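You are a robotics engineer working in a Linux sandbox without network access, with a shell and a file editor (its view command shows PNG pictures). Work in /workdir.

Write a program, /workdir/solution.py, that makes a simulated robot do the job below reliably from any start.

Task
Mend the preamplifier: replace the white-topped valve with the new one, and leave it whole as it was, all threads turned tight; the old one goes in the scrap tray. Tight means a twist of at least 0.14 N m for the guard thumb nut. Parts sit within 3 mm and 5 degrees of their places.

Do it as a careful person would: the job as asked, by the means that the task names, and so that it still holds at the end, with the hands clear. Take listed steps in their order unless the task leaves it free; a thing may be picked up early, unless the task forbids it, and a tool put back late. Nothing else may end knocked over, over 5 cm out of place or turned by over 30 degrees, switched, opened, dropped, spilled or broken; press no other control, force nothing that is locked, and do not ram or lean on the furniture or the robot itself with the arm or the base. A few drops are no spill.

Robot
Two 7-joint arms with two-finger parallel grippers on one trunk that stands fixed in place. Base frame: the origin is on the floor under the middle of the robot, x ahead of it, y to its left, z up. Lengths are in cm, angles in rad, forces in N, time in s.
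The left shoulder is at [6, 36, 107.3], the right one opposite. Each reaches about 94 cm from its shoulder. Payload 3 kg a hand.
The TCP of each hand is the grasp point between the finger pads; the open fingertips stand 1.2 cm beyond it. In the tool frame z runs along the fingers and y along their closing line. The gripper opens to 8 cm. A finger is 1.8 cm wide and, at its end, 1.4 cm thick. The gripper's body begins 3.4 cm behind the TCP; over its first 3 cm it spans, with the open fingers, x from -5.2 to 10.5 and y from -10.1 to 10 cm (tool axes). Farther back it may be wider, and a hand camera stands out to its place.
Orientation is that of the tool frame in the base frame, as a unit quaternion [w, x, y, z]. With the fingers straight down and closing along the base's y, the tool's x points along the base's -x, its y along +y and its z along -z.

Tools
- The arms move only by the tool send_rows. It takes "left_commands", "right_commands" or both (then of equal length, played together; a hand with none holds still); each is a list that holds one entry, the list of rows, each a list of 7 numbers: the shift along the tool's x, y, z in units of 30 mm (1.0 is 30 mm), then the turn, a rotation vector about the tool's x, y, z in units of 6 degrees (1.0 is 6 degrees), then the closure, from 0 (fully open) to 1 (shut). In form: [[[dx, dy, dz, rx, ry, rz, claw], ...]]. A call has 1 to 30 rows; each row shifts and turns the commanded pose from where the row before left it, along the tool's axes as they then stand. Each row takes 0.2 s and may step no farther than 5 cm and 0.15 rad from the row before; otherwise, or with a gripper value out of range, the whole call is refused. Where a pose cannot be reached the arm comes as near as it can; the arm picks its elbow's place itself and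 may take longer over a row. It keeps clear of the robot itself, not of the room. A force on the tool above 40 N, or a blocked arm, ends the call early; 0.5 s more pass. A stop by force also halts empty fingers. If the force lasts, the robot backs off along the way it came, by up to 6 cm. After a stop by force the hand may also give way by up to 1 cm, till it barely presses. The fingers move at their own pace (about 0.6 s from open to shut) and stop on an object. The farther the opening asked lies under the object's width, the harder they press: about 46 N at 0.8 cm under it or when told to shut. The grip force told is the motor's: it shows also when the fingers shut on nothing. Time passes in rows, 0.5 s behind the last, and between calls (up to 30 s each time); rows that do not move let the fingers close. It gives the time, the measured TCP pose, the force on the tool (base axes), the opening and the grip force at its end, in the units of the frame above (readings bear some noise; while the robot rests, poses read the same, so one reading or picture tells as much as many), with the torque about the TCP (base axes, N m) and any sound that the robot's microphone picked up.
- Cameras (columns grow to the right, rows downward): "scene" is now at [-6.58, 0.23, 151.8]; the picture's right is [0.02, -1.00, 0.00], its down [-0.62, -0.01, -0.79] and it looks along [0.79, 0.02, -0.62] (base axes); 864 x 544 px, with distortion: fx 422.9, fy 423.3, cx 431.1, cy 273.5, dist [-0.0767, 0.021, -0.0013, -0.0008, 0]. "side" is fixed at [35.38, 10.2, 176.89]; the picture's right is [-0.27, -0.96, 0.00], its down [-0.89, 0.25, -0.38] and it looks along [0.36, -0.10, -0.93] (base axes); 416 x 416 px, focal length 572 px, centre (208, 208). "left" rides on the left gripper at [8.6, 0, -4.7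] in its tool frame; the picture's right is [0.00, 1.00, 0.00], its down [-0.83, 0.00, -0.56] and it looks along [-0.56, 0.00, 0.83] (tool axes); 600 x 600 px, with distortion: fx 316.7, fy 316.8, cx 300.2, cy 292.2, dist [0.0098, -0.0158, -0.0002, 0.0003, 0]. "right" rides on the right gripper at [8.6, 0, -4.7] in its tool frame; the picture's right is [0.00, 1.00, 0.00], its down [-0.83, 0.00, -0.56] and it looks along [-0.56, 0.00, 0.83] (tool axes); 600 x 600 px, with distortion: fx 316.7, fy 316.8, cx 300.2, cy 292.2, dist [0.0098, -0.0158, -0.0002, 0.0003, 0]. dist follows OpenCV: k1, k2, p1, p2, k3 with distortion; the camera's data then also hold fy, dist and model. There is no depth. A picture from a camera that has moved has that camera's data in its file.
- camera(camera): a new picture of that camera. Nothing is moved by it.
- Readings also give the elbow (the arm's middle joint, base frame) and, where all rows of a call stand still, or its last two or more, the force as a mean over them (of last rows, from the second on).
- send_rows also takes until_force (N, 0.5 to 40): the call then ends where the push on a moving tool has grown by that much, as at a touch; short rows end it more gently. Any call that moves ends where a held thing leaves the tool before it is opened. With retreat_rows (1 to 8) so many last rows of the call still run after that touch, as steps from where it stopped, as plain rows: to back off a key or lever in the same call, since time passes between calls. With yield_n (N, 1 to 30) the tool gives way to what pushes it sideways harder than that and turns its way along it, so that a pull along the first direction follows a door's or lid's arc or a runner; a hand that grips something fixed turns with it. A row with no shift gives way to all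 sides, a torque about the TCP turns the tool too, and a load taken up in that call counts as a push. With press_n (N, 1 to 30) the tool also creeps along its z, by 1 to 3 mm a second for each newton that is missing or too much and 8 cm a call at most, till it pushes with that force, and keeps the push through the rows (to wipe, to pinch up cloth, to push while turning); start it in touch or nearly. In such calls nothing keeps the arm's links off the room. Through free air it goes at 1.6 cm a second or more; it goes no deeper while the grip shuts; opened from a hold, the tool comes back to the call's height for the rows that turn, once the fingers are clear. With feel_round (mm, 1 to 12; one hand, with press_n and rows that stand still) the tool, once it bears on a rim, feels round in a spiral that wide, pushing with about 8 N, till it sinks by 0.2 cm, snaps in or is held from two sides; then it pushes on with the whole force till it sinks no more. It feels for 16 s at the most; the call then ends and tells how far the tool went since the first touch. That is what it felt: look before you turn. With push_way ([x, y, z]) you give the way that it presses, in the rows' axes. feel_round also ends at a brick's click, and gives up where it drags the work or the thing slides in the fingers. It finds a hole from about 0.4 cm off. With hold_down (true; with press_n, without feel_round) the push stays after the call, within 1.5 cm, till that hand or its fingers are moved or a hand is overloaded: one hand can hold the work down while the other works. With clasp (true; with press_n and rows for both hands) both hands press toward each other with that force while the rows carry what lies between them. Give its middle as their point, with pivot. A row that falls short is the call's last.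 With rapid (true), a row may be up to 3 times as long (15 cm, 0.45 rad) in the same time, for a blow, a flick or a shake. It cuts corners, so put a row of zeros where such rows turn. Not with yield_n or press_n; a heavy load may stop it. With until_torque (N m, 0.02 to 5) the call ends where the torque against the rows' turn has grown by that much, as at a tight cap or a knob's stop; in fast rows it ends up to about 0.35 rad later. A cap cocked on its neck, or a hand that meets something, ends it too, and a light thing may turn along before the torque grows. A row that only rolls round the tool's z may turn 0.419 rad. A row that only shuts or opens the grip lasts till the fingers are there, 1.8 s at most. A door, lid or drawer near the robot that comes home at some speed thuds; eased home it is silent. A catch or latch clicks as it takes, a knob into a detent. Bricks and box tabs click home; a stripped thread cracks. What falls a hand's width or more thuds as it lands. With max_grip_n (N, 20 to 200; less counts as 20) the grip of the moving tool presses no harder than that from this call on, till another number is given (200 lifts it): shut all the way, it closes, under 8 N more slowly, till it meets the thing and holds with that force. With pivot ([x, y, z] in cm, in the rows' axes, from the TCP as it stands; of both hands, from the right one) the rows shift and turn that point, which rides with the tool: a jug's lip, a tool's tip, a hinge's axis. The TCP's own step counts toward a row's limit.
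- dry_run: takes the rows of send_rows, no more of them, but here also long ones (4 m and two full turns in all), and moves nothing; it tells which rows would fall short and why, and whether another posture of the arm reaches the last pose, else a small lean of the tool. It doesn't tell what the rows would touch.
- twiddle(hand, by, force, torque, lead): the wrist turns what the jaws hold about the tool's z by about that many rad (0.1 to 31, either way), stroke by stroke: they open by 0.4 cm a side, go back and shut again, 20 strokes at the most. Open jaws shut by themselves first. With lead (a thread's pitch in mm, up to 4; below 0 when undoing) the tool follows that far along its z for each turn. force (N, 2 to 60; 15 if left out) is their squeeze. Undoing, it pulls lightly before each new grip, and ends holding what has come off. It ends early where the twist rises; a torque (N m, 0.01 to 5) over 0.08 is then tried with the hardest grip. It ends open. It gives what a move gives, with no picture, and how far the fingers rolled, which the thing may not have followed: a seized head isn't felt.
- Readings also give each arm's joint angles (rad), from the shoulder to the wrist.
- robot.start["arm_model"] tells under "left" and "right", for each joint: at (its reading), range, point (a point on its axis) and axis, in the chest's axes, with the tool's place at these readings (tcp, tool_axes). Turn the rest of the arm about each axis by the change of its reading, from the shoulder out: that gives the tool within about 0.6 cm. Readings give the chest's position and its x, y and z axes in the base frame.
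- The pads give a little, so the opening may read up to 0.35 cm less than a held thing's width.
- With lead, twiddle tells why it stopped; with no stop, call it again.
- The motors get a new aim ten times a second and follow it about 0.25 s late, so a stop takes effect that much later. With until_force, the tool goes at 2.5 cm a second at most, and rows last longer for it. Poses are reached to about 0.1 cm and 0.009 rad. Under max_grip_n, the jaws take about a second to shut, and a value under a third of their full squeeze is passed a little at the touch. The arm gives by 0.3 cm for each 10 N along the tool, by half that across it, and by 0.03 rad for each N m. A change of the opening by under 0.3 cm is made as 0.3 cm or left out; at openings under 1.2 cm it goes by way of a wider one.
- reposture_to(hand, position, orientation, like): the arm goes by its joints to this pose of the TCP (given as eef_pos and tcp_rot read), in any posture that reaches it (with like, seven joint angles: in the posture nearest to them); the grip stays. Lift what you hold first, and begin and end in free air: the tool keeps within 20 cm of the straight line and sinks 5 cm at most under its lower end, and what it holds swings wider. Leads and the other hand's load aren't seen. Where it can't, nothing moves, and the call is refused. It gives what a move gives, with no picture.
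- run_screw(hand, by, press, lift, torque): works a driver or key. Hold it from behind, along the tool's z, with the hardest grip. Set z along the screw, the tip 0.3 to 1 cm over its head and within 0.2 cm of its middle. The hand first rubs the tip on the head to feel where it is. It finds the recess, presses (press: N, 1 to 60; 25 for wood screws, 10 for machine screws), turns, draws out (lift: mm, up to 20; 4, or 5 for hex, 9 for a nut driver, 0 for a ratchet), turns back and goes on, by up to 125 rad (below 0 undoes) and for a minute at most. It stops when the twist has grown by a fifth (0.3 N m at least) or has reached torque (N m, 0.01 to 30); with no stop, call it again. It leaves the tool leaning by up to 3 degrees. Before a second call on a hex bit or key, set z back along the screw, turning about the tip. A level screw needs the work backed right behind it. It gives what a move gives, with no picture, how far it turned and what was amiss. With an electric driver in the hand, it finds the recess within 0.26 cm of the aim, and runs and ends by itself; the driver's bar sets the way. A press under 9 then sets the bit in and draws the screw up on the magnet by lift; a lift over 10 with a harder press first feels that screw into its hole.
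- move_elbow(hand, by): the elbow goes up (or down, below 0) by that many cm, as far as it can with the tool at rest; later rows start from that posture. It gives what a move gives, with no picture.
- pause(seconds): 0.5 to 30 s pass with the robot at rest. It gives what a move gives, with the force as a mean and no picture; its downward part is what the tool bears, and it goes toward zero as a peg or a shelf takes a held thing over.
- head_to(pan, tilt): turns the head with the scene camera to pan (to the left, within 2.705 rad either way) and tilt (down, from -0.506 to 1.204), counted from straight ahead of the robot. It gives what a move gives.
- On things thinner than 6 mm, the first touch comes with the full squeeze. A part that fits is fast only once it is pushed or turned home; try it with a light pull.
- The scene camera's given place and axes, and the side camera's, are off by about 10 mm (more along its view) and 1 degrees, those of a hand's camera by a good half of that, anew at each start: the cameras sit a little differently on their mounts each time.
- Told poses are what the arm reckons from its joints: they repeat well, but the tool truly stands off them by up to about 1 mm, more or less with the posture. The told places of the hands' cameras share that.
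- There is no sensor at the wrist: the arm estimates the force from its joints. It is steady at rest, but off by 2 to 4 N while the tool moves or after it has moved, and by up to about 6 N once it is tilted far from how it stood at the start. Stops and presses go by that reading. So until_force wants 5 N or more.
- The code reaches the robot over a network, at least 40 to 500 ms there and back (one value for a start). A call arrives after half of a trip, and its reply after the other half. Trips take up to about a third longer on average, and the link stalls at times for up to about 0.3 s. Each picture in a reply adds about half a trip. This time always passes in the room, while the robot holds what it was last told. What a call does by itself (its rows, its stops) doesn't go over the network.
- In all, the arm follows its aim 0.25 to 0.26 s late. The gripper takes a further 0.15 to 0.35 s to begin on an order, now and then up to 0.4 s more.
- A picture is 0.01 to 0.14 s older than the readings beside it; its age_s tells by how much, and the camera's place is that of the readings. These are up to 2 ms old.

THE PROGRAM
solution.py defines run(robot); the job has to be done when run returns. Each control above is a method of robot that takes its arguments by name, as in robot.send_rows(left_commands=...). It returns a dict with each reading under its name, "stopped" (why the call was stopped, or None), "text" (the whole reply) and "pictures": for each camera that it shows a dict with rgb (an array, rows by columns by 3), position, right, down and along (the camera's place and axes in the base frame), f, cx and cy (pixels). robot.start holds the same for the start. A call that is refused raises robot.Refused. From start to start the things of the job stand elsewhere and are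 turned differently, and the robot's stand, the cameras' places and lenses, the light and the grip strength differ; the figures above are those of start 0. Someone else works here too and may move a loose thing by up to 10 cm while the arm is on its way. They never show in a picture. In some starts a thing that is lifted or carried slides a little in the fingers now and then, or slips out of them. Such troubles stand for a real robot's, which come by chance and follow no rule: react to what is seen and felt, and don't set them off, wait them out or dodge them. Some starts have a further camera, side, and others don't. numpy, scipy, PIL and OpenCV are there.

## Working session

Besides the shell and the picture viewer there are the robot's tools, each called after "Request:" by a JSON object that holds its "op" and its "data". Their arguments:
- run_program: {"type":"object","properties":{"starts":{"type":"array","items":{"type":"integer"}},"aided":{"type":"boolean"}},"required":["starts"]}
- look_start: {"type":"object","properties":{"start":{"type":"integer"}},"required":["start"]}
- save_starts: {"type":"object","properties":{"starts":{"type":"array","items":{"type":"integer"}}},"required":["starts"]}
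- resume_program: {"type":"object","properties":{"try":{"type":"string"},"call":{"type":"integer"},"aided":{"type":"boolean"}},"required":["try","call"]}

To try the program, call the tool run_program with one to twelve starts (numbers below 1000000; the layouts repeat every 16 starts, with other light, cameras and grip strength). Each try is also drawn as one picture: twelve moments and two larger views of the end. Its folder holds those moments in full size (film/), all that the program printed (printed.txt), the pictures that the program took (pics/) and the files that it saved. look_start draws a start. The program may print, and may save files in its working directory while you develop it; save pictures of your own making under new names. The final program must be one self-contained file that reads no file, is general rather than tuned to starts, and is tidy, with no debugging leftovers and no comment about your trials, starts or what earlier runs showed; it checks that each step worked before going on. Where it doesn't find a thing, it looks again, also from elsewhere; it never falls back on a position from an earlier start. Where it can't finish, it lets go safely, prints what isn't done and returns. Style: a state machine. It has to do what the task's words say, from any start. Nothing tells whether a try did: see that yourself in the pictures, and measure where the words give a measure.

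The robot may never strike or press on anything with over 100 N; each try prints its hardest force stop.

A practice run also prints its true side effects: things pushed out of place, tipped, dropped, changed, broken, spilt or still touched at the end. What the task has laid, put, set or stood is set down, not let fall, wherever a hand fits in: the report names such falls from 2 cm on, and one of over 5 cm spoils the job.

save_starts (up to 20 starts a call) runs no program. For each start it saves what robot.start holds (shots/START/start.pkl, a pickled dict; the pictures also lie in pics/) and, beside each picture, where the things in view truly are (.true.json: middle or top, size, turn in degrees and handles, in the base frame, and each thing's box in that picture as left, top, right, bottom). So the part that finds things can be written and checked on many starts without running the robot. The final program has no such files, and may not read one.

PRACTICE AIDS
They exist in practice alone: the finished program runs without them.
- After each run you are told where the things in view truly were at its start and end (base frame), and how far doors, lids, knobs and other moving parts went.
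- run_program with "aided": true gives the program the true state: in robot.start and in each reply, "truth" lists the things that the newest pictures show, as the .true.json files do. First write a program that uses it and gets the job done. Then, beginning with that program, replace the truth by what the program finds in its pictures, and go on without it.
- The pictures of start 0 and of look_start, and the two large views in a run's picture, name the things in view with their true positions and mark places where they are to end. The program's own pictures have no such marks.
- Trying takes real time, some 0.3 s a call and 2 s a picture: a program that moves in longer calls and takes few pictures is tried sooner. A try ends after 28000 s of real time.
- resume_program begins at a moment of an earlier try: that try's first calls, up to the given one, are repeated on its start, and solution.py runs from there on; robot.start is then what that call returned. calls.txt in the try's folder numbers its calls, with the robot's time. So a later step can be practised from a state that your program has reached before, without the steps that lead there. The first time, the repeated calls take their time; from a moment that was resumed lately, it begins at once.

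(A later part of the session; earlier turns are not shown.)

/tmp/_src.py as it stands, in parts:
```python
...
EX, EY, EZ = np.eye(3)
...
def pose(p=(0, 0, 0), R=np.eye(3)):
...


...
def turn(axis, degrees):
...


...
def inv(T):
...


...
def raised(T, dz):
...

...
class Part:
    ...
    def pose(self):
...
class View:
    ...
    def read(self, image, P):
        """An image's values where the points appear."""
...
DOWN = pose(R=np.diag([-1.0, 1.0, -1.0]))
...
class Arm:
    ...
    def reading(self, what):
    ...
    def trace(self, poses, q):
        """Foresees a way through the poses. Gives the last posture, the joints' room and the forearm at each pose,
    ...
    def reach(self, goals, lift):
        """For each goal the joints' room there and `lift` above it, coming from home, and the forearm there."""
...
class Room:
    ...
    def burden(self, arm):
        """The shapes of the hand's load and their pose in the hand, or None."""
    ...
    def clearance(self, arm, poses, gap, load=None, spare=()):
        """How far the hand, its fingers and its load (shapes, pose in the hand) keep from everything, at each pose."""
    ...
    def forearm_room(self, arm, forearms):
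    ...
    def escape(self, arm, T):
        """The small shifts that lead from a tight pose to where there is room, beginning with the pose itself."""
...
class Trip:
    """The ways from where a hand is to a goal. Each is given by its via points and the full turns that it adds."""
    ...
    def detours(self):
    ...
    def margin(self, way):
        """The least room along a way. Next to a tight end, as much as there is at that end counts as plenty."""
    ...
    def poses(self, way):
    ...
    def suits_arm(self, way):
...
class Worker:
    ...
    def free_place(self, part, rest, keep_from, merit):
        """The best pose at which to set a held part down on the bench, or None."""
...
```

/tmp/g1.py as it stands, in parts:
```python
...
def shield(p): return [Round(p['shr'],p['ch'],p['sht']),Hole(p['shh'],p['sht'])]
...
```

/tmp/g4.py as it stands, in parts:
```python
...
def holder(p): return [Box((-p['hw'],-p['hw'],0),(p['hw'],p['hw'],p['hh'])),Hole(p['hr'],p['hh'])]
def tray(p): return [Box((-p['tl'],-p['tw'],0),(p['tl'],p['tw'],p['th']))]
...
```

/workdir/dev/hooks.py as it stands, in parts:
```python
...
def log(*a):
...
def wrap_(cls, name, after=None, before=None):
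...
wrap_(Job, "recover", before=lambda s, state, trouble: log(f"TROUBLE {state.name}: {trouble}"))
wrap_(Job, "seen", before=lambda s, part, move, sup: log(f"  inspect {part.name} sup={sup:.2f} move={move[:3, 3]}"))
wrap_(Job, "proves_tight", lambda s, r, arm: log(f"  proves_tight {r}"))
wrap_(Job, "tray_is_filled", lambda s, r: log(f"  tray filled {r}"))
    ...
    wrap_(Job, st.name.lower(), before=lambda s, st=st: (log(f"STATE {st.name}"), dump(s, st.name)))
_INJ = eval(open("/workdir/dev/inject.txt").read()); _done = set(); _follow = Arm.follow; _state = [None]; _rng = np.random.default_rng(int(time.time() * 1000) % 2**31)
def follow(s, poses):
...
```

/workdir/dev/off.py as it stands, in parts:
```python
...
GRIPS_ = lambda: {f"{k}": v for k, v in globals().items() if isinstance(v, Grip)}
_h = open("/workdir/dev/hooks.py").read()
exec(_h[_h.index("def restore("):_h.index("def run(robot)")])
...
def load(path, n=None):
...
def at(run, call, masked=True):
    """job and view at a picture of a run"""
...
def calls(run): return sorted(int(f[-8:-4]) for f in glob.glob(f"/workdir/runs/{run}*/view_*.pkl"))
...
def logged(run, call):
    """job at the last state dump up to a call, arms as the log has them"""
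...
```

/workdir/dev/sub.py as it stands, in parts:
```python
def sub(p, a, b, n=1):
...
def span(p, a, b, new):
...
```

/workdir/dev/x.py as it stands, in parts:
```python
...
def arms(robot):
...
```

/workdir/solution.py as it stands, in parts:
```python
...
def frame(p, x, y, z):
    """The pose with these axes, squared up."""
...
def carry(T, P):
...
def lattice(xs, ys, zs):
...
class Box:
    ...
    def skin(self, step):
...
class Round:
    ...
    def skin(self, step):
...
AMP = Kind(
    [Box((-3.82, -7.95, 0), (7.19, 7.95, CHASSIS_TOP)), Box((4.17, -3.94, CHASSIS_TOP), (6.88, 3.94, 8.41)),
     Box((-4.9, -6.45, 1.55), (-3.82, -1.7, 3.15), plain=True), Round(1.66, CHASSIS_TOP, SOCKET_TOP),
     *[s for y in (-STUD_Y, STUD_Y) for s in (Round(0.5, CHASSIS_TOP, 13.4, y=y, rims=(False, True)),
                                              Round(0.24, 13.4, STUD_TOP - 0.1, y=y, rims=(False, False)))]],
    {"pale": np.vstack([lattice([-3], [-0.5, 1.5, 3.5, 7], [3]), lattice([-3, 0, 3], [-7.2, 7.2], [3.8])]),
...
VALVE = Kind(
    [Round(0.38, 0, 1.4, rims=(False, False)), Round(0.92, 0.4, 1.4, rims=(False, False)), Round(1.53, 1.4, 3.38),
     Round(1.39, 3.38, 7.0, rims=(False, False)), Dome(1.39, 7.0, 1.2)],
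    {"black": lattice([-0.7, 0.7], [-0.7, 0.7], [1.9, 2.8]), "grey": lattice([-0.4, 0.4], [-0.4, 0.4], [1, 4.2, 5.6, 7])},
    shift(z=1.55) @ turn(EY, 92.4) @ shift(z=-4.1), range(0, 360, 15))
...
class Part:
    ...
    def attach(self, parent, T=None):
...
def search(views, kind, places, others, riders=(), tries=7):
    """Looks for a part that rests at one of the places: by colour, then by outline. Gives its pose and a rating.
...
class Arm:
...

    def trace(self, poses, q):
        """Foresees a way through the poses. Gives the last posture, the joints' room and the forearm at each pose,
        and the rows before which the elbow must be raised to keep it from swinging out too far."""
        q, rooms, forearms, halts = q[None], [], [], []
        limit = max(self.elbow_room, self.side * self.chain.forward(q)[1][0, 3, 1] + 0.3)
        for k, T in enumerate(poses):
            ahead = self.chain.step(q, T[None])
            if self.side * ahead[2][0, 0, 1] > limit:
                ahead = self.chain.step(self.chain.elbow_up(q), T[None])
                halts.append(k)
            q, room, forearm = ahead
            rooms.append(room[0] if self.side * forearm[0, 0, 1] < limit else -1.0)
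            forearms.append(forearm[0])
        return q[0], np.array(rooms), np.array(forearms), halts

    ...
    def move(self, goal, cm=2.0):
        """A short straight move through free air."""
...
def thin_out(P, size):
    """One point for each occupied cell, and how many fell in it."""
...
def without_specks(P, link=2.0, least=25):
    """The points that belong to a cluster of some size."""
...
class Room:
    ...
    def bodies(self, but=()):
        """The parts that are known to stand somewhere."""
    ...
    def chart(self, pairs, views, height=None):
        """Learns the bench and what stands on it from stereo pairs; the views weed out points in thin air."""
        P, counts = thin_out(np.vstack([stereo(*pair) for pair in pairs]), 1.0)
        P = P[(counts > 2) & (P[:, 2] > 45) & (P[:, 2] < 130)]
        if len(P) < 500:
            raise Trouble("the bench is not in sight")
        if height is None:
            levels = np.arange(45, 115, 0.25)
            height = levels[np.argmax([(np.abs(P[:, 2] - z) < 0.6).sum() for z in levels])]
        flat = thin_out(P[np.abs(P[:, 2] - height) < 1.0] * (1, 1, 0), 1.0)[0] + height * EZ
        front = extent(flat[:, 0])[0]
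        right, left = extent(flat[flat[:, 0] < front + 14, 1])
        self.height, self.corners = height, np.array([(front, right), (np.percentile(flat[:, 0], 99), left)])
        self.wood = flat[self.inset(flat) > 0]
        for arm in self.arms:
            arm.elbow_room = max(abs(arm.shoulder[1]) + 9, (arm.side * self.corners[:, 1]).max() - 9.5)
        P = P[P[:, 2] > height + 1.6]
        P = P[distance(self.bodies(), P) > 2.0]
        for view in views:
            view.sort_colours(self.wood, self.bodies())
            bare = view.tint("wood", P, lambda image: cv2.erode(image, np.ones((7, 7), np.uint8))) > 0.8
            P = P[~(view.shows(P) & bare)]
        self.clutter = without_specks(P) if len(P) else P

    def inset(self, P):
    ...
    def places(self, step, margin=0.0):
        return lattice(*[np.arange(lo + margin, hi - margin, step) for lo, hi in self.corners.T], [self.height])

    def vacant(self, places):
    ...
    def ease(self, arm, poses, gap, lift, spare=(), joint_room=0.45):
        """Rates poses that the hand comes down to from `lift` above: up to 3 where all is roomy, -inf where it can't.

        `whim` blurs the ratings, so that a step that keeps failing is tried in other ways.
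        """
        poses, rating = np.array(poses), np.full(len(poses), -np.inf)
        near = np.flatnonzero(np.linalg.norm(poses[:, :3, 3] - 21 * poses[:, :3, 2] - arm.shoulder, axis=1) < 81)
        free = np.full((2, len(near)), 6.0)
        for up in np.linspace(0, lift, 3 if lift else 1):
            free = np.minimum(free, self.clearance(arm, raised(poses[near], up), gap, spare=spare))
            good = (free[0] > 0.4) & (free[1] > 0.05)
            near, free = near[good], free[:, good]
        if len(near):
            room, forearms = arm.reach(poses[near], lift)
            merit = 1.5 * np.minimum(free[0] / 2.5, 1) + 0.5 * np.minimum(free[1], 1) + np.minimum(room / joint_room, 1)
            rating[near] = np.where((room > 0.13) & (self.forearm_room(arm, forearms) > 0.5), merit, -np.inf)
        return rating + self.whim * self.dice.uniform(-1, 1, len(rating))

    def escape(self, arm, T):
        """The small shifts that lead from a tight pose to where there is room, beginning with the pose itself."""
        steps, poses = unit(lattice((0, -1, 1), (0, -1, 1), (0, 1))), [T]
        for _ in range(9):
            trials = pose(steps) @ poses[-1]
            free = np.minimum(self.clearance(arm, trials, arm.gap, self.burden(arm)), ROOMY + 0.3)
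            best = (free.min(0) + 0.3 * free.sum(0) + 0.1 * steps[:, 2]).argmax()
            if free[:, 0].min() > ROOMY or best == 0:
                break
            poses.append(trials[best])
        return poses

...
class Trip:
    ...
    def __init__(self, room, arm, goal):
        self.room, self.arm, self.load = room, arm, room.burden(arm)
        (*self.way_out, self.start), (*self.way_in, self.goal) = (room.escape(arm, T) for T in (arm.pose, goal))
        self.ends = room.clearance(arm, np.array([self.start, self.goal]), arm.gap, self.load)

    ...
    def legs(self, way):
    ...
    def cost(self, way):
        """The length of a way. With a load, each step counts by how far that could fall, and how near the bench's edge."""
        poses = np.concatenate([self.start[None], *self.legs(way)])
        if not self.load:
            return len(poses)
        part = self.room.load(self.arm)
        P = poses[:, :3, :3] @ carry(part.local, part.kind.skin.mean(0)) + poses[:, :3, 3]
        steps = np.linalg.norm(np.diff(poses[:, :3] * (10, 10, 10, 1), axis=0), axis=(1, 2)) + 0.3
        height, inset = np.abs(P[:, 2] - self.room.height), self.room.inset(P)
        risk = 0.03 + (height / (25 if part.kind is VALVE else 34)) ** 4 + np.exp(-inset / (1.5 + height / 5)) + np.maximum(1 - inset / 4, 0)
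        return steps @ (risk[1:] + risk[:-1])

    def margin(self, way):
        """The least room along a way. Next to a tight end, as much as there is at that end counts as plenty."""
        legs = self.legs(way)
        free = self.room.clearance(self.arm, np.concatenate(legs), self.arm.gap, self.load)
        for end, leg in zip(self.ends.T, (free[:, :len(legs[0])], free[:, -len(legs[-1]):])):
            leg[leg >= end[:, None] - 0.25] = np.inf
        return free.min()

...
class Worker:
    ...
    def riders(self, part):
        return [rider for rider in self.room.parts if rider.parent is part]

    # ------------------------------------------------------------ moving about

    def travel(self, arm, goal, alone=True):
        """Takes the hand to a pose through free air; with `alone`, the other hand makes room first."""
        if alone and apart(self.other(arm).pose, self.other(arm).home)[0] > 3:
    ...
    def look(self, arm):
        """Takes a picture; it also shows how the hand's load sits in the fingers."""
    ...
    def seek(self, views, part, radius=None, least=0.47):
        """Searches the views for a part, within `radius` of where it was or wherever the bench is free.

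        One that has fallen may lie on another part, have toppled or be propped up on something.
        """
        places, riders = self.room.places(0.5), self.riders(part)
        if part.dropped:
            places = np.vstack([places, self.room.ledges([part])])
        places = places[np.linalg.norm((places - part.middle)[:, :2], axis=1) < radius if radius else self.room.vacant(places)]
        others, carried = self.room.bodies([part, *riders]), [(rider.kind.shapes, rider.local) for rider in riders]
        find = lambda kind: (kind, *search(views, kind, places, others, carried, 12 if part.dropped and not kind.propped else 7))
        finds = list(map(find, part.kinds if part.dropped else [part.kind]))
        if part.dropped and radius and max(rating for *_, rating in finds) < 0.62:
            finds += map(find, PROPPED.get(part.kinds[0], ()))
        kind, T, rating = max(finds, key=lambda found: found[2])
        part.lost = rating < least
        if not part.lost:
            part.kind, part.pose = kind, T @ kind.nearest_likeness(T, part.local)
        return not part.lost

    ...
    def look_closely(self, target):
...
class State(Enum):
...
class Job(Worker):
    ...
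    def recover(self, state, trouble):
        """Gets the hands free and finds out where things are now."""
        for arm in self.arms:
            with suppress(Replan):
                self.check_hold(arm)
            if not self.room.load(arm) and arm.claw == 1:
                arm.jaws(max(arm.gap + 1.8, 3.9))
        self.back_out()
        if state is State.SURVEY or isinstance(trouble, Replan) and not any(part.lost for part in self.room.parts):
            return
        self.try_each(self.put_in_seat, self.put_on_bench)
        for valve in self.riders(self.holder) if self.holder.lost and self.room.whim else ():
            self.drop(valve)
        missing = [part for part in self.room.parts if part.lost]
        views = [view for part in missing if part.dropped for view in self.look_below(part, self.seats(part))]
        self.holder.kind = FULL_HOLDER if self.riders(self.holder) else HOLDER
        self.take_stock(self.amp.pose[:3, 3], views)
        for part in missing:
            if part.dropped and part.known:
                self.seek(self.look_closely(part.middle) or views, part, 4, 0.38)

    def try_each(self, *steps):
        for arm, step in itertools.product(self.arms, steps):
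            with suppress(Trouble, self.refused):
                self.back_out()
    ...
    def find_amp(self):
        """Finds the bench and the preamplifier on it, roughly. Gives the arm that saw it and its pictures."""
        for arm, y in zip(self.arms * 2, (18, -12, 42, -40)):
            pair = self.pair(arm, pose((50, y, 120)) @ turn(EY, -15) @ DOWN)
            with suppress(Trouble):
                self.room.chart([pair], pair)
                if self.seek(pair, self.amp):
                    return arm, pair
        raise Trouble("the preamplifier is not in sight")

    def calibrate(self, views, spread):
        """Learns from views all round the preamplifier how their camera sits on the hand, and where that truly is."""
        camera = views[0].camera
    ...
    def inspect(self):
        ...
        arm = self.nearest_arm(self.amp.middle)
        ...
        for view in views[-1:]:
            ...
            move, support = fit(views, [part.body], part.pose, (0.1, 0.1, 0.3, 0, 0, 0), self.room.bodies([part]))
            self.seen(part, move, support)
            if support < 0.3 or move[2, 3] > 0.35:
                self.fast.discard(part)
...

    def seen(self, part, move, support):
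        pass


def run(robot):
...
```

View /tmp/a.png

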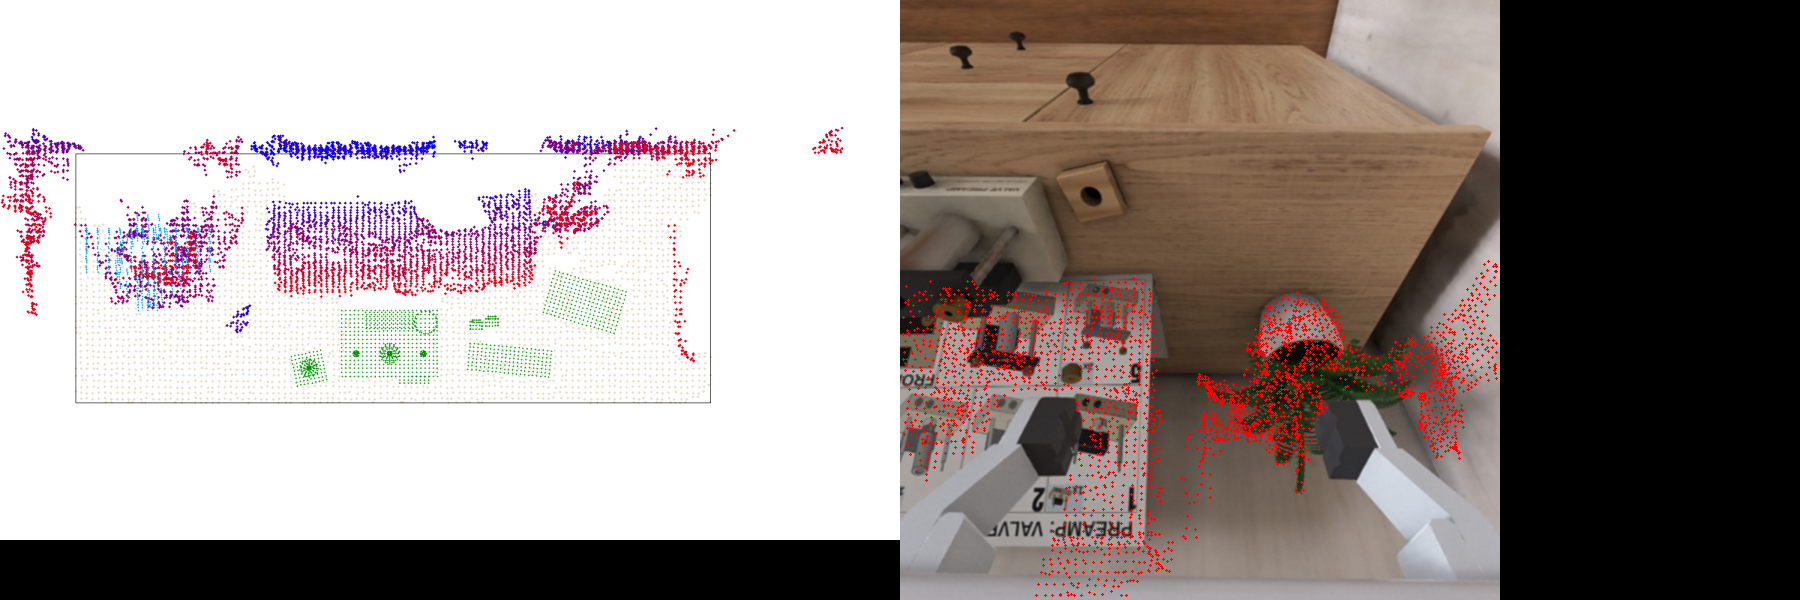

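```bash
cd /workdir; W=200 dev/lg.sh 040_start98 140 176 v | tail -32; cat > /tmp/t.py <<'E'
exec(open("/workdir/dev/off.py").read())
j = logged("040_start98", 175)
a=j.arms[0]
print(j.shield.parent, j.shield.pose[:3,3]-j.amp.pose[:3,3], j.room.clearance(a,a.pose[None],a.gap,j.room.burden(a)).T)
print(a.reading("joint angles"), a.chain.low, a.chain.high)
print(len(j.room.escape(a,a.pose)))
E
OMP_NUM_THREADS=1 python /tmp/t.py
```

```text
[163 726s] l rows 14 {'until_force': 12.0} p=[77.44 7.91 95.33] yaw=-89.2 lean=10.5 F=[0.4 1.3 0.8] Mz=0.15 gap=3.75 cpu=5.7
[163 726s] TROUBLE LIFT_SHIELD: the left arm has no free way
[163 726s] WRIGGLE left (0.0, 0.0)
[164 735s] l rows 14 {'until_force': 12.0} p=[77.44 7.91 95.33] yaw=-89.2 lean=10.5 F=[0.3 1.4 0.9] Mz=0.15 gap=3.75 cpu=5.8
[164 735s] WRIGGLE left (0.0, 0.0)
[165 744s] l rows 14 {'until_force': 12.0} p=[77.44 7.91 95.33] yaw=-89.2 lean=10.5 F=[0.5 1.3 0.8] Mz=0.15 gap=3.75 cpu=5.4
[165 744s] WRIGGLE left (0.0, 0.0)
[166 752s] l rows 14 {'until_force': 12.0} p=[77.44 7.91 95.33] yaw=-89.2 lean=10.5 F=[0.5 1.1 0.8] Mz=0.16 gap=3.75 cpu=5.0
[166 752s] WRIGGLE left (0.0, 0.0)
[167 760s] l rows 14 {'until_force': 12.0} p=[77.44 7.91 95.33] yaw=-89.2 lean=10.5 F=[0.6 1.3 0.8] Mz=0.13 gap=3.75 cpu=5.0
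[167 760s] TROUBLE LIFT_SHIELD: the left arm has no free way
[167 760s] WRIGGLE left (0.0, 0.0)
[168 769s] l rows 14 {'until_force': 12.0} p=[77.44 7.91 95.33] yaw=-89.2 lean=10.5 F=[0.4 1.3 0.8] Mz=0.14 gap=3.75 cpu=5.2
[168 769s] WRIGGLE left (0.0, 0.0)
[169 778s] l rows 14 {'until_force': 12.0} p=[77.44 7.91 95.33] yaw=-89.2 lean=10.5 F=[0.3 1.1 0.8] Mz=0.13 gap=3.75 cpu=5.1
[169 778s] WRIGGLE left (0.0, 0.0)
[170 787s] l rows 14 {'until_force': 12.0} p=[77.44 7.91 95.33] yaw=-89.2 lean=10.5 F=[0.4 1.1 0.8] Mz=0.14 gap=3.75 cpu=5.4
[170 787s] WRIGGLE left (0.0, 0.0)
[171 795s] l rows 14 {'until_force': 12.0} p=[77.44 7.91 95.33] yaw=-89.2 lean=10.5 F=[0.5 1.2 0.9] Mz=0.12 gap=3.75 cpu=5.1
[171 795s] TROUBLE LIFT_SHIELD: the left arm has no free way
[171 795s] WRIGGLE left (0.0, 0.0)
[172 804s] l rows 14 {'until_force': 12.0} p=[77.44 7.91 95.33] yaw=-89.2 lean=10.5 F=[0.5 1.1 1. ] Mz=0.13 gap=3.75 cpu=5.5
[172 804s] WRIGGLE left (0.0, 0.0)
[173 812s] l rows 14 {'until_force': 12.0} p=[77.44 7.91 95.33] yaw=-89.2 lean=10.5 F=[0.5 1.1 0.8] Mz=0.14 gap=3.75 cpu=4.4
[173 812s] WRIGGLE left (0.0, 0.0)
[174 820s] l rows 14 {'until_force': 12.0} p=[77.44 7.91 95.33] yaw=-89.2 lean=10.5 F=[0.5 1.1 0.6] Mz=0.14 gap=3.75 cpu=4.7
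[174 820s] WRIGGLE left (0.0, 0.0)
[175 828s] l rows 14 {'until_force': 12.0} p=[77.44 7.91 95.33] yaw=-89.2 lean=10.5 F=[0.5 1.2 0.6] Mz=0.14 gap=3.75 cpu=4.6
[175 828s] TROUBLE LIFT_SHIELD: the left arm has no free way
[175 828s] WRIGGLE left (0.0, 0.0)
[176 837s] l rows 14 {'until_force': 12.0} p=[77.44 7.91 95.33] yaw=-89.2 lean=10.5 F=[0.7 1.2 0.7] Mz=0.14 gap=3.75 cpu=4.8
[176 837s] WRIGGLE left (0.0, 0.0)
<__main__.Arm object at 0x7f18aa335010> [1.95 3.33 7.19] [[4.85 1.29 0.34]]
[ 0.4   0.87  0.02  1.06 -0.21  1.24 -1.07] [-2.86 -1.73 -2.86  0.56 -2.86 -0.58 -3.65] [2.86 1.73 2.86 3.04 2.86 3.12 2.08]
6
```

```bash
cd /workdir; cat > /tmp/t.py <<'E'
exec(open("/workdir/dev/off.py").read())
j = logged("040_start98", 175)
a=j.arms[0]
E_=j.room.escape(a,a.pose)
for T in E_: print(T[:3,3]-a.pose[:3,3], j.room.clearance(a,T[None],a.gap,j.room.burden(a)).T)
print("up")
for z in range(0,14): print(z, j.room.clearance(a,raised(a.pose,z)[None],a.gap,j.room.burden(a)).T, j.room.clearance(a,raised(E_[-1],z)[None],a.gap,j.room.burden(a)).T)
goal = j.free_place(j.shield, j.shield.kind.rest, [(j.tray.middle, 15), (j.holder.middle, 9)], None)
t=Trip(j.room,a,raised(goal@inv(j.shield.local),4)); print(t.goal[:3,3], t.ends)
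ws=sorted(t.detours(),key=t.cost); m=np.array([t.margin(w) for w in ws]); print(np.sort(m)[::-1][:20]); print([t.suits_arm(ws[k]) for k in np.argsort(-m)[:20]])
E
OMP_NUM_THREADS=1 python /tmp/t.py
```

```text
[0. 0. 0.] [[4.85 1.29 0.34]]
[0. 0. 1.] [[5.77 1.3  0.32]]
[0.71 0.   1.71] [[6.   1.33 0.57]]
[1.41 0.   2.41] [[6.   1.69 1.24]]
[2.12 0.   3.12] [[6.   2.22 1.9 ]]
[2.83 0.   3.83] [[6.   2.96 2.49]]
up
0 [[4.85 1.29 0.34]] [[6.   2.96 2.49]]
1 [[5.77 1.3  0.32]] [[6.   6.   2.55]]
2 [[6.   1.51 0.43]] [[6.  6.  2.8]]
3 [[6.   2.2  0.46]] [[6.  6.  2.9]]
4 [[6.   3.07 0.49]] [[6.   6.   3.09]]
5 [[6.   6.   0.52]] [[6.   6.   3.16]]
6 [[6.   6.   0.56]] [[6.   6.   3.47]]
7 [[6.   6.   0.78]] [[6.   6.   4.01]]
8 [[6.   6.   0.81]] [[6. 6. 6.]]
9 [[6.  6.  1.1]] [[6. 6. 6.]]
10 [[6.   6.   1.92]] [[6. 6. 6.]]
11 [[6.   6.   2.85]] [[6. 6. 6.]]
12 [[6. 6. 6.]] [[6. 6. 6.]]
13 [[6. 6. 6.]] [[6. 6. 6.]]
[82.08 17.92 92.15] [[6.   3.46]
 [2.96 6.  ]
 [2.49 3.3 ]]
[inf inf inf inf inf inf inf  6.  6.  6.  6.  6.  6.  6.  6.  6.  6.  6.  6.  6.]
[np.False_, np.False_, np.False_, np.False_, np.False_, np.False_, np.False_, np.False_, np.False_, np.False_, np.False_, np.False_, np.False_, np.False_, np.False_, np.False_, np.False_, np.False_, np.False_, np.False_]
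```

```bash
cd /workdir; cat >> /tmp/t.py <<'E'
for k in np.argsort(-m)[:3]:
    P=t.poses(ws[k]); _,room,fore,h=a.trace(P,a.reading("joint angles")); print(room, j.room.forearm_room(a,fore), h)
print(a.pose)
E
OMP_NUM_THREADS=1 python /tmp/t.py | tail -11
```

```text
 [2.96 6.  ]
 [2.49 3.3 ]]
[inf inf inf inf inf inf inf  6.  6.  6.  6.  6.  6.  6.  6.  6.  6.  6.  6.  6.]
[np.False_, np.False_, np.False_, np.False_, np.False_, np.False_, np.False_, np.False_, np.False_, np.False_, np.False_, np.False_, np.False_, np.False_, np.False_, np.False_, np.False_, np.False_, np.False_, np.False_]
[ 0.48  0.41  0.31  0.18 -1.    0.07  0.12  0.17  0.2   0.22  0.22  0.38  0.48  0.56  0.62  0.66  0.66] [29.95 30.64 31.33 30.45 26.51 29.29 30.84 32.29 33.26 34.09 34.09 35.49 33.28 30.36 27.43 24.5  24.5 ] []
[ 0.48  0.41  0.31  0.18 -1.   -1.   -1.   -1.   -1.   -1.   -1.    0.19  0.37  0.48  0.56  0.62  0.66  0.66] [29.95 30.64 31.33 30.45 26.51 27.86 28.96 29.9  32.79 33.1  27.03 34.32 36.   34.29 31.02 27.75 24.48 24.48] []
[ 0.48  0.41  0.31  0.18 -1.   -1.   -1.   -1.   -1.   -1.   -1.   -1.   -1.   -1.   -1.   -1.   -1.   -1.  ] [ 29.95  30.64  31.33  30.45  26.51  33.03  32.44  35.76  26.26  -2.48 -11.4   -4.95  15.84  17.78  20.27  18.35  16.45  18.68] []
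[[-0.02  1.    0.05 77.44]
 [ 0.98  0.01  0.18  7.91]
 [ 0.17  0.06 -0.98 95.33]
 [ 0.    0.    0.    1.  ]]
```

```bash
cd /workdir; cat >> /tmp/t.py <<'E'
print([np.linalg.norm(T[:3,3]-21*T[:3,2]-a.shoulder).round(1) for T in E_])
Ts=np.array([pose((x,y,z))@turn(EZ,yaw)@turn(EY,l)@DOWN for x in range(70,92,2) for y in (0,20,40) for z in (85,95,105) for yaw in (0,90,-90) for l in (-20,0,20)])
r=a.reach(Ts,0)[0]; d=np.linalg.norm(Ts[:,:3,3]-21*Ts[:,:3,2]-a.shoulder,axis=1)
for lo in range(70,86): m=(d>=lo)&(d<lo+1); print(lo, m.sum(), np.percentile(r[m],[10,50,90]))
E
OMP_NUM_THREADS=1 python /tmp/t.py | tail -17; cat dev/sub.py; cat dev/plan.py
```

```text
[np.float64(77.6), np.float64(77.8), np.float64(78.5), np.float64(79.2), np.float64(80.0), np.float64(80.7)]
70 41 [0.25 0.95 0.98]
71 16 [0.54 0.92 0.94]
72 46 [0.26 0.84 0.89]
73 26 [0.03 0.78 0.82]
74 46 [0.29 0.71 0.76]
75 29 [-0.17  0.64  0.68]
76 47 [0.31 0.58 0.62]
77 37 [-0.36  0.45  0.51]
78 40 [0.31 0.39 0.44]
79 40 [0.03 0.2  0.3 ]
80 45 [-1.    0.03  0.17]
81 32 [-1. -1. -1.]
82 43 [-1. -1. -1.]
83 37 [-1. -1. -1.]
84 42 [-1. -1. -1.]
85 40 [-1. -1. -1.]
def sub(p, a, b, n=1):
    p = "/workdir/src/" + [f for f in __import__("os").listdir("/workdir/src") if f.startswith(str(p))][0] if "/" not in str(p) else p
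    s = open(p).read(); assert s.count(a) >= 1, (p, a); open(p, "w").write(s.replace(a, b) if n == 0 else s.replace(a, b, n))
def span(p, a, b, new):
    p = "/workdir/src/" + [f for f in __import__("os").listdir("/workdir/src") if f.startswith(str(p))][0] if "/" not in str(p) else p
    s = open(p).read(); i = s.index(a); k = s.index(b, i) if b else len(s); open(p, "w").write(s[:i] + new + s[k:])
"""kinematic rehearsal of the whole job: plan.py LAYOUTS [seed] [v]"""
exec(open("/workdir/dev/off.py").read())
import time, io, contextlib, traceback
J = [None]; NOTE = []; V = "v" in sys.argv; T_ = [0.0]; RNG = [np.random.default_rng(0)]
def play(self, poses, **o):
    j = J[0]; poses = list(poses)
    keep, self.elbow_room = self.elbow_room, self.elbow_room + 3
    q, room, fore, halts = self.trace(poses, self.reading("joint angles"))
    self.elbow_room = keep
    if halts: NOTE.append('ELBOWOUT')
    if room.min() < 0.02: NOTE.append(f"JOINT {self.name} {room.min():.2f} {q} at {poses[-1][:3, 3]}")
    load = j.room.load(self)
    c = j.room.clearance(self, np.array(poses), self.gap)[0].min()
    if c < 0.25: NOTE.append(f"CLOSE {self.name} {c:.2f} at {poses[-1][:3, 3]}")
    put(self, poses[-1], q); T_[0] += 0.2 * len(poses) + 0.7
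    self.readings["text"] = "snap"
    if V: print("   ", self.name, len(poses), poses[-1][:3, 3], f"yaw {heading(-poses[-1][:3, 0]):.0f} lean {between(poses[-1][:3, 2], -EZ):.0f} room {room.min():.2f} clear {c:.1f}")
Arm.play = play
def call(self, tool, **k):
    if tool == "reposture_to": put(self, self.home, self.home_joints); NOTE.append("repost")
    if tool == "move_elbow": put(self, self.pose, self.chain.elbow_up(self.reading("joint angles")[None])[0]); NOTE.append("elb")
    return {"text": "come off torque asked", "stopped": "x" if tool == "twiddle" else None}
Arm.call = call
def jaws(self, gap):
    self.claw = float(np.clip(1 - gap / 8, 0, 1)); self.readings[f"{self.name}_finger_gap"] = gap or W[0]
Arm.jaws = jaws; W = [2.0]
_c = Worker.close_on
def close_on(self, arm, part, grip): W[0] = grip.width; _c(self, arm, part, grip)
Worker.close_on = close_on
def feel(self, goal, cm=0.2):
    load = J[0].room.load(self)
    if cm <= 0.2 and load: goal = raised(goal, 0.55)
    self.play(path(self.pose, goal, cm=cm)[0]); return False
Arm.feel = feel
class Blind:
    tints = {"wood": None}
    def shows(s, P, b=()): return np.zeros(len(P), bool)
Worker.look = lambda s, arm: Blind()
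Worker.review = lambda s, arm, wanted=None, view=None: Blind()
Worker.seek = lambda s, *a: True
Job.tray_is_filled = lambda s: True
Job.proves_tight = lambda s, arm: True
Worker.check_hold = lambda s, arm, view=None: None
Worker.take_stock = lambda s, *a: None
Worker.measure = lambda s, views, part, *a, **k: (part.pose, 0.7)
def find_stripe(s, arm):
    for yaw in (0, 75, -75, -135, 130):
        if s.gaze(arm, carry(s.new.pose, (0, 0, 3)), yaw, 17) is None: NOTE.append(f"nogaze{yaw}")
    if not getattr(s, "rolled", 0): s.new.pose = s.new.pose @ turn(EZ, RNG[0].uniform(0, 360)); s.rolled = 1
    return True
Job.find_stripe = find_stripe
_v = Worker.vantage
def vantage(s, arm, part):
    r = _v(s, arm, part); T = arm.pose
    if apart(r, T)[0] > 0.1: NOTE.append(f"V{part.name[0]}{(r[:3, 3] - T[:3, 3]).round().astype(int).tolist()}".replace(" ", ""))
    return r
Worker.vantage = vantage
_w = Room.wriggle
Room.wriggle = lambda s, arm: (NOTE.append("WRIGGLE"), _w(s, arm))[1]
if hasattr(Job, "inspect"): Job.inspect = lambda s: State.DONE
_lg = Worker.let_go
def let_go(s, part, parent, T, lift):
    NOTE.append(f"{part.parent.name[0]}:{part.name.split()[0]}" + (f"@{(part.middle - s.amp.pose[:3, 3])[:2].round().astype(int).tolist()}".replace(" ", "") if parent is None else ""))
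    _lg(s, part, parent, T, lift)
Worker.let_go = let_go
_dr = Worker.drag
def drag(s, part, *x): a = part.middle; _dr(s, part, *x); part.lost = False; NOTE.append(f'DRAG{(part.middle - a)[:2]}')
Worker.drag = drag
HS = []
_f = Arm.follow
def follow(s, poses):
    part = J[0].room.load(s)
    if part and len(poses):
        P = carry(part.local, part.kind.skin.mean(0)); M = np.array(poses)[:, :3, :3] @ P + np.array(poses)[:, :3, 3]
        HS.append(f"{s.name[0]}{part.name[:3]}:{len(poses)}/{(M[:, 2] - 80).mean():.0f}/{(M[:, 2] - 80).max():.0f}/i{J[0].room.inset(M).min():.0f}")
    _f(s, poses)
Arm.follow = follow
def jostle(j, part, rng):
    for _ in range(200):
        a, r = rng.uniform(0, 6.28), rng.uniform(3, 10); T = shift(r * np.cos(a), r * np.sin(a)) @ part.pose; P = carry(T, part.kind.skin)
        if j.room.inset(P).min() > 1 and KDTree(j.room.obstacles(j.arms[0], [part, *j.arms])).query(P)[0].min() > 1.5 and min(np.linalg.norm((T[:3, 3] - a.shoulder)[:2]) for a in j.arms) < 80:
            part.pose = T; return
if __name__ == "__main__":
  seed = int(sys.argv[2]) if len(sys.argv) > 2 and sys.argv[2].isdigit() else 0
  for n in eval(sys.argv[1]):
    J[0] = j = load(f"/workdir/dev/st/{n}.pkl", n); NOTE.clear(); T_[0] = 0; t = time.process_time(); RNG[0] = rng = np.random.default_rng(seed * 100 + n)
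    if seed:
        for p in (j.new, j.holder, j.tray): jostle(j, p, rng)
    out = io.StringIO()
    with contextlib.redirect_stdout(sys.stdout if V else out):
        try: j.run(State.STAND_VALVE)
        except Exception: traceback.print_exc(file=sys.stdout)
    if os.environ.get("H"): print("   ", " ".join(HS)); HS.clear()
    lines = Counter(l for l in out.getvalue().split("\n") if l and "mended" not in l)
    print(n, f"cpu {time.process_time() - t:.0f} t {T_[0]:.0f}", " ".join(NOTE)[:420], "".join(f"\n      {c}x {l[:150]}" for l, c in lines.items()), flush=True)
```

```bash
cd /workdir; cp -r src /tmp/src_040; cat > /tmp/e.py <<'E'
exec(open("/workdir/dev/sub.py").read())
sub(60, """                self.room.chart([pair], pair)
                if self.seek(pair, self.amp):
                    return arm, pair
""", """                self.room.chart([pair], pair)
                places = lattice(np.arange(0, 45, 0.5), np.arange(-35, 35, 0.5), [0]) + (*arm.pose[:2, 3], self.room.height)
                T, rating = search(pair, AMP, places, [], self.carried(self.amp))
                if rating > 0.45:
                    self.amp.attach(None, T)
                    return arm, pair
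""")
sub(50, """        return [rider for rider in self.room.parts if rider.parent is part]
""", """        return [rider for rider in self.room.parts if rider.parent is part]

    def carried(self, part):
        \"\"\"The bodies that ride on a part, in its own frame.\"\"\"
        return [(rider.kind.shapes, rider.local) for rider in self.riders(part)]
""")
sub(50, """        places, riders = self.room.places(0.5), self.riders(part)
""", """        places = self.room.places(0.5)
""")
sub(50, """        others, carried = self.room.bodies([part, *riders]), [(rider.kind.shapes, rider.local) for rider in riders]
""", """        others, carried = self.room.bodies([part, *self.riders(part)]), self.carried(part)
""")
sub(60, """            if part.dropped and part.known:
                self.seek(self.look_closely(part.middle) or views, part, 4, 0.38)
""", """            if part.dropped and part.known:
                part.lost = True
                views = self.look_closely(part.middle)
                if views:
                    self.seek(views, part, 4, 0.38)
""")
sub(40, """        return lattice(*[np.arange(lo + margin, hi - margin, step) for lo, hi in self.corners.T], [self.height])
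""", """        \"\"\"Places on the bench that are not out of reach.\"\"\"
        P = lattice(*[np.arange(lo + margin, hi - margin, step) for lo, hi in self.corners.T], [self.height])
        return P[np.min([np.linalg.norm(P - arm.shoulder, axis=1) for arm in self.arms], 0) < 91]
""")
sub(40, """        self.clutter = without_specks(P) if len(P) else P
""", """        P = without_specks(P) if len(P) else P
        tall = thin_out(P[P[:, 2] > height + 12], 2.0)[0]
        self.clutter = np.vstack([P, *(tall + more * EZ for more in (3, 6, 9))])
""")
sub(40, """        \"\"\"Learns the bench and what stands on it from stereo pairs; the views weed out points in thin air.\"\"\"
""", """        \"\"\"Learns the bench and what stands on it from stereo pairs; the views weed out points in thin air.

        Tall things may reach out of the pictures, so they are taken to be taller than they look.
        \"\"\"
""")
sub(40, """np.linalg.norm(poses[:, :3, 3] - 21 * poses[:, :3, 2] - arm.shoulder, axis=1) < 81)""", """arm.stretch(poses) < 81)""")
sub(40, """            best = (free.min(0) + 0.3 * free.sum(0) + 0.1 * steps[:, 2]).argmax()
""", """            best = (free.min(0) + 0.3 * free.sum(0) + 0.1 * steps[:, 2] - 1.5 * np.maximum(0, arm.stretch(trials) - 78.5)).argmax()
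""")
sub(30, """    def trace(self, poses, q):""", """    def stretch(self, poses):
        \"\"\"How far the wrist is from the shoulder at each pose.\"\"\"
        return np.linalg.norm(poses[:, :3, 3] - 21 * poses[:, :3, 2] - self.shoulder, axis=1)

    def trace(self, poses, q):""")
sub(60, """            self.seen(part, move, support)
""", "")
sub(60, """
    def seen(self, part, move, support):
        pass
""", "")
# trip risk
sub(40, """        self.room, self.arm, self.load = room, arm, room.burden(arm)
""", """        self.room, self.arm, self.load = room, arm, room.burden(arm)
        self.things = KDTree(np.vstack([room.clutter[room.clutter[:, 2] < room.height + 8], arm.shoulder])[:, :2])
""")
span(40, "        \"\"\"The length of a way. With a load", "    def margin", '''        """The length of a way. With a load, each step counts by how far that could fall, and how near to the bench's
        edge or to other things."""
        poses = np.concatenate([self.start[None], *self.legs(way)])
        if not self.load:
            return len(poses)
        part = self.room.load(self.arm)
        P = poses[:, :3, :3] @ carry(part.local, part.kind.skin.mean(0)) + poses[:, :3, 3]
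        steps = np.linalg.norm(np.diff(poses[:, :3] * (10, 10, 10, 1), axis=0), axis=(1, 2)) + 0.3
        height, inset = np.abs(P[:, 2] - self.room.height), self.room.inset(P)
        near = lambda far: np.exp(-far / (1.5 + height / 5))
        risk = (0.03 + (height / (25 if part.kind is VALVE else 34)) ** 4 + near(inset) + np.maximum(1 - inset / 4, 0)
                + 0.6 * near(self.things.query(P[:, :2])[0]))
        return steps @ (risk[1:] + risk[:-1])

''')
sub("/workdir/dev/hooks.py", """wrap_(Job, "seen", before=lambda s, part, move, sup: log(f"  inspect {part.name} sup={sup:.2f} move={move[:3, 3]}"))
""", """_fit = fit
def fit(views, bodies, about, spread, *a, **k):
    r = _fit(views, bodies, about, spread, *a, **k)
    if _state[0] is State.INSPECT and tuple(spread) == (0.1, 0.1, 0.3, 0, 0, 0): log(f"  inspect sup={r[1]:.2f} move={r[0][:3, 3]}")
    return r
wrap_(Job, "find_amp", lambda s, r: log(f"  found amp {s.amp.pose[:3, 3]}"))
""")
sub("/workdir/dev/hooks.py", """eval(open("/workdir/dev/inject.txt").read())""", "@INJECT@")
E
python /tmp/e.py; cat > dev/build.sh <<'E'
#!/bin/bash
# build.sh [dev]: concatenates src into solution.py; with "dev" appends the logging hooks
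cd /workdir; cat src/*.py > solution.py
if [ "$1" = dev ]; then sed "s/@INJECT@/$(cat dev/inject.txt)/" dev/hooks.py >> solution.py; fi
python -m py_compile solution.py
E
echo "{}" > dev/inject.txt
cat > /tmp/t.py <<'E'
exec(open("/workdir/dev/off.py").read())
import time
for d in sorted(glob.glob("/workdir/runs/040_*")+glob.glob("/workdir/runs/038_*")):
    run=d.split("/")[-1]; cs=calls(run)
    if not cs: continue
    j, arm, va = at(run, cs[0]); j, arm, vb = at(run, cs[1])
    n=int(run.split("start")[1]); truth=load(f"/workdir/dev/st/{n%16}.pkl",n).amp.pose[:3,3]
    j.room.chart([[va,vb]],[va,vb]); t=time.time()
    places = lattice(np.arange(0, 45, 0.5), np.arange(-35, 35, 0.5), [0]) + (*arm.pose[:2, 3], j.room.height)
    T, r = search([va,vb], AMP, places, [], j.carried(j.amp))
    print(run, T[:3,3]-truth, f"{r:.2f} {time.time()-t:.1f}", j.room.corners.ravel())
E
OMP_NUM_THREADS=1 python /tmp/t.py
```

```text
038_start56 [-0.31 -0.42  1.25] 0.71 0.9 [ 67.77 -16.49 108.28  63.38]
038_start57 [0.6  0.15 0.25] 0.66 1.0 [ 64.55 -21.51  98.6   53.27]
038_start58 [ 0.51  0.36 -0.5 ] 0.74 1.0 [ 63.53 -26.45 103.42  63.43]
038_start59 [ 0.45 -0.21 -0.25] 0.57 1.1 [ 53.7  -15.44  93.73  55.44]
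038_start60 [-0.27 -0.81  0.25] 0.71 1.0 [ 68.62 -30.5  106.41  62.37]
038_start61 [ 0.12 -0.01  0.  ] 0.74 0.9 [ 63.68 -25.47 103.5   63.49]
038_start62 [ 0.23 -0.37  0.  ] 0.74 1.0 [ 63.62 -19.49  96.34  57.31]
038_start63 [ 0.35 -1.07  0.  ] 0.73 1.0 [ 68.63 -24.47 107.96  58.35]
038_start64 [ 0.14 -0.65  1.  ] 0.74 1.0 [ 67.79 -23.45 107.82  57.39]
038_start65 [ 0.81  0.41 -1.  ] 0.69 1.0 [ 58.78 -24.5   97.43  57.57]
038_start66 [ 0.9  -0.51 -1.  ] 0.71 0.9 [ 68.63 -27.49 107.39  58.37]
038_start70 [ 0.35  0.7  -0.75] 0.71 0.9 [ 63.51 -23.48 105.38  61.51]
040_start87 [ 1.18  0.3  -0.75] 0.69 1.0 [ 59.54 -22.48  98.33  60.42]
040_start88 [-0.08  0.26  0.25] 0.71 0.9 [ 67.84 -25.51 108.54  60.42]
040_start89 [ 0.46 -0.23  0.  ] 0.73 1.0 [ 63.79 -26.5   99.3   52.33]
040_start90 [ 1.15 -0.9   0.  ] 0.70 1.0 [ 64.55 -27.42 100.49  62.42]
040_start91 [-0.76  0.18  1.  ] 0.50 1.1 [52.72 24.64 95.3  53.49]
040_start92 [-0.01 -0.33  0.25] 0.76 0.9 [ 68.55 -29.48 108.36  62.45]
040_start93 [-1.11 -0.57 -0.25] 0.71 1.0 [ 62.57  -2.5  102.52  62.45]
040_start94 [-0.58 -0.67  0.  ] 0.62 1.0 [ 62.64 -23.45  96.87  53.5 ]
040_start95 [ 0.33 -0.62  0.25] 0.75 1.0 [ 68.56 -25.4  107.21  57.36]
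040_start96 [-0.02 -0.79  0.25] 0.73 1.0 [ 67.66 -23.37 100.56  64.53]
040_start97 [ 0.04 -0.52  0.25] 0.70 1.0 [ 57.86 -24.42  95.26  55.5 ]
040_start98 [ 0.68 -0.15 -1.  ] 0.63 1.0 [ 68.72 -20.42 105.49  58.38]
```

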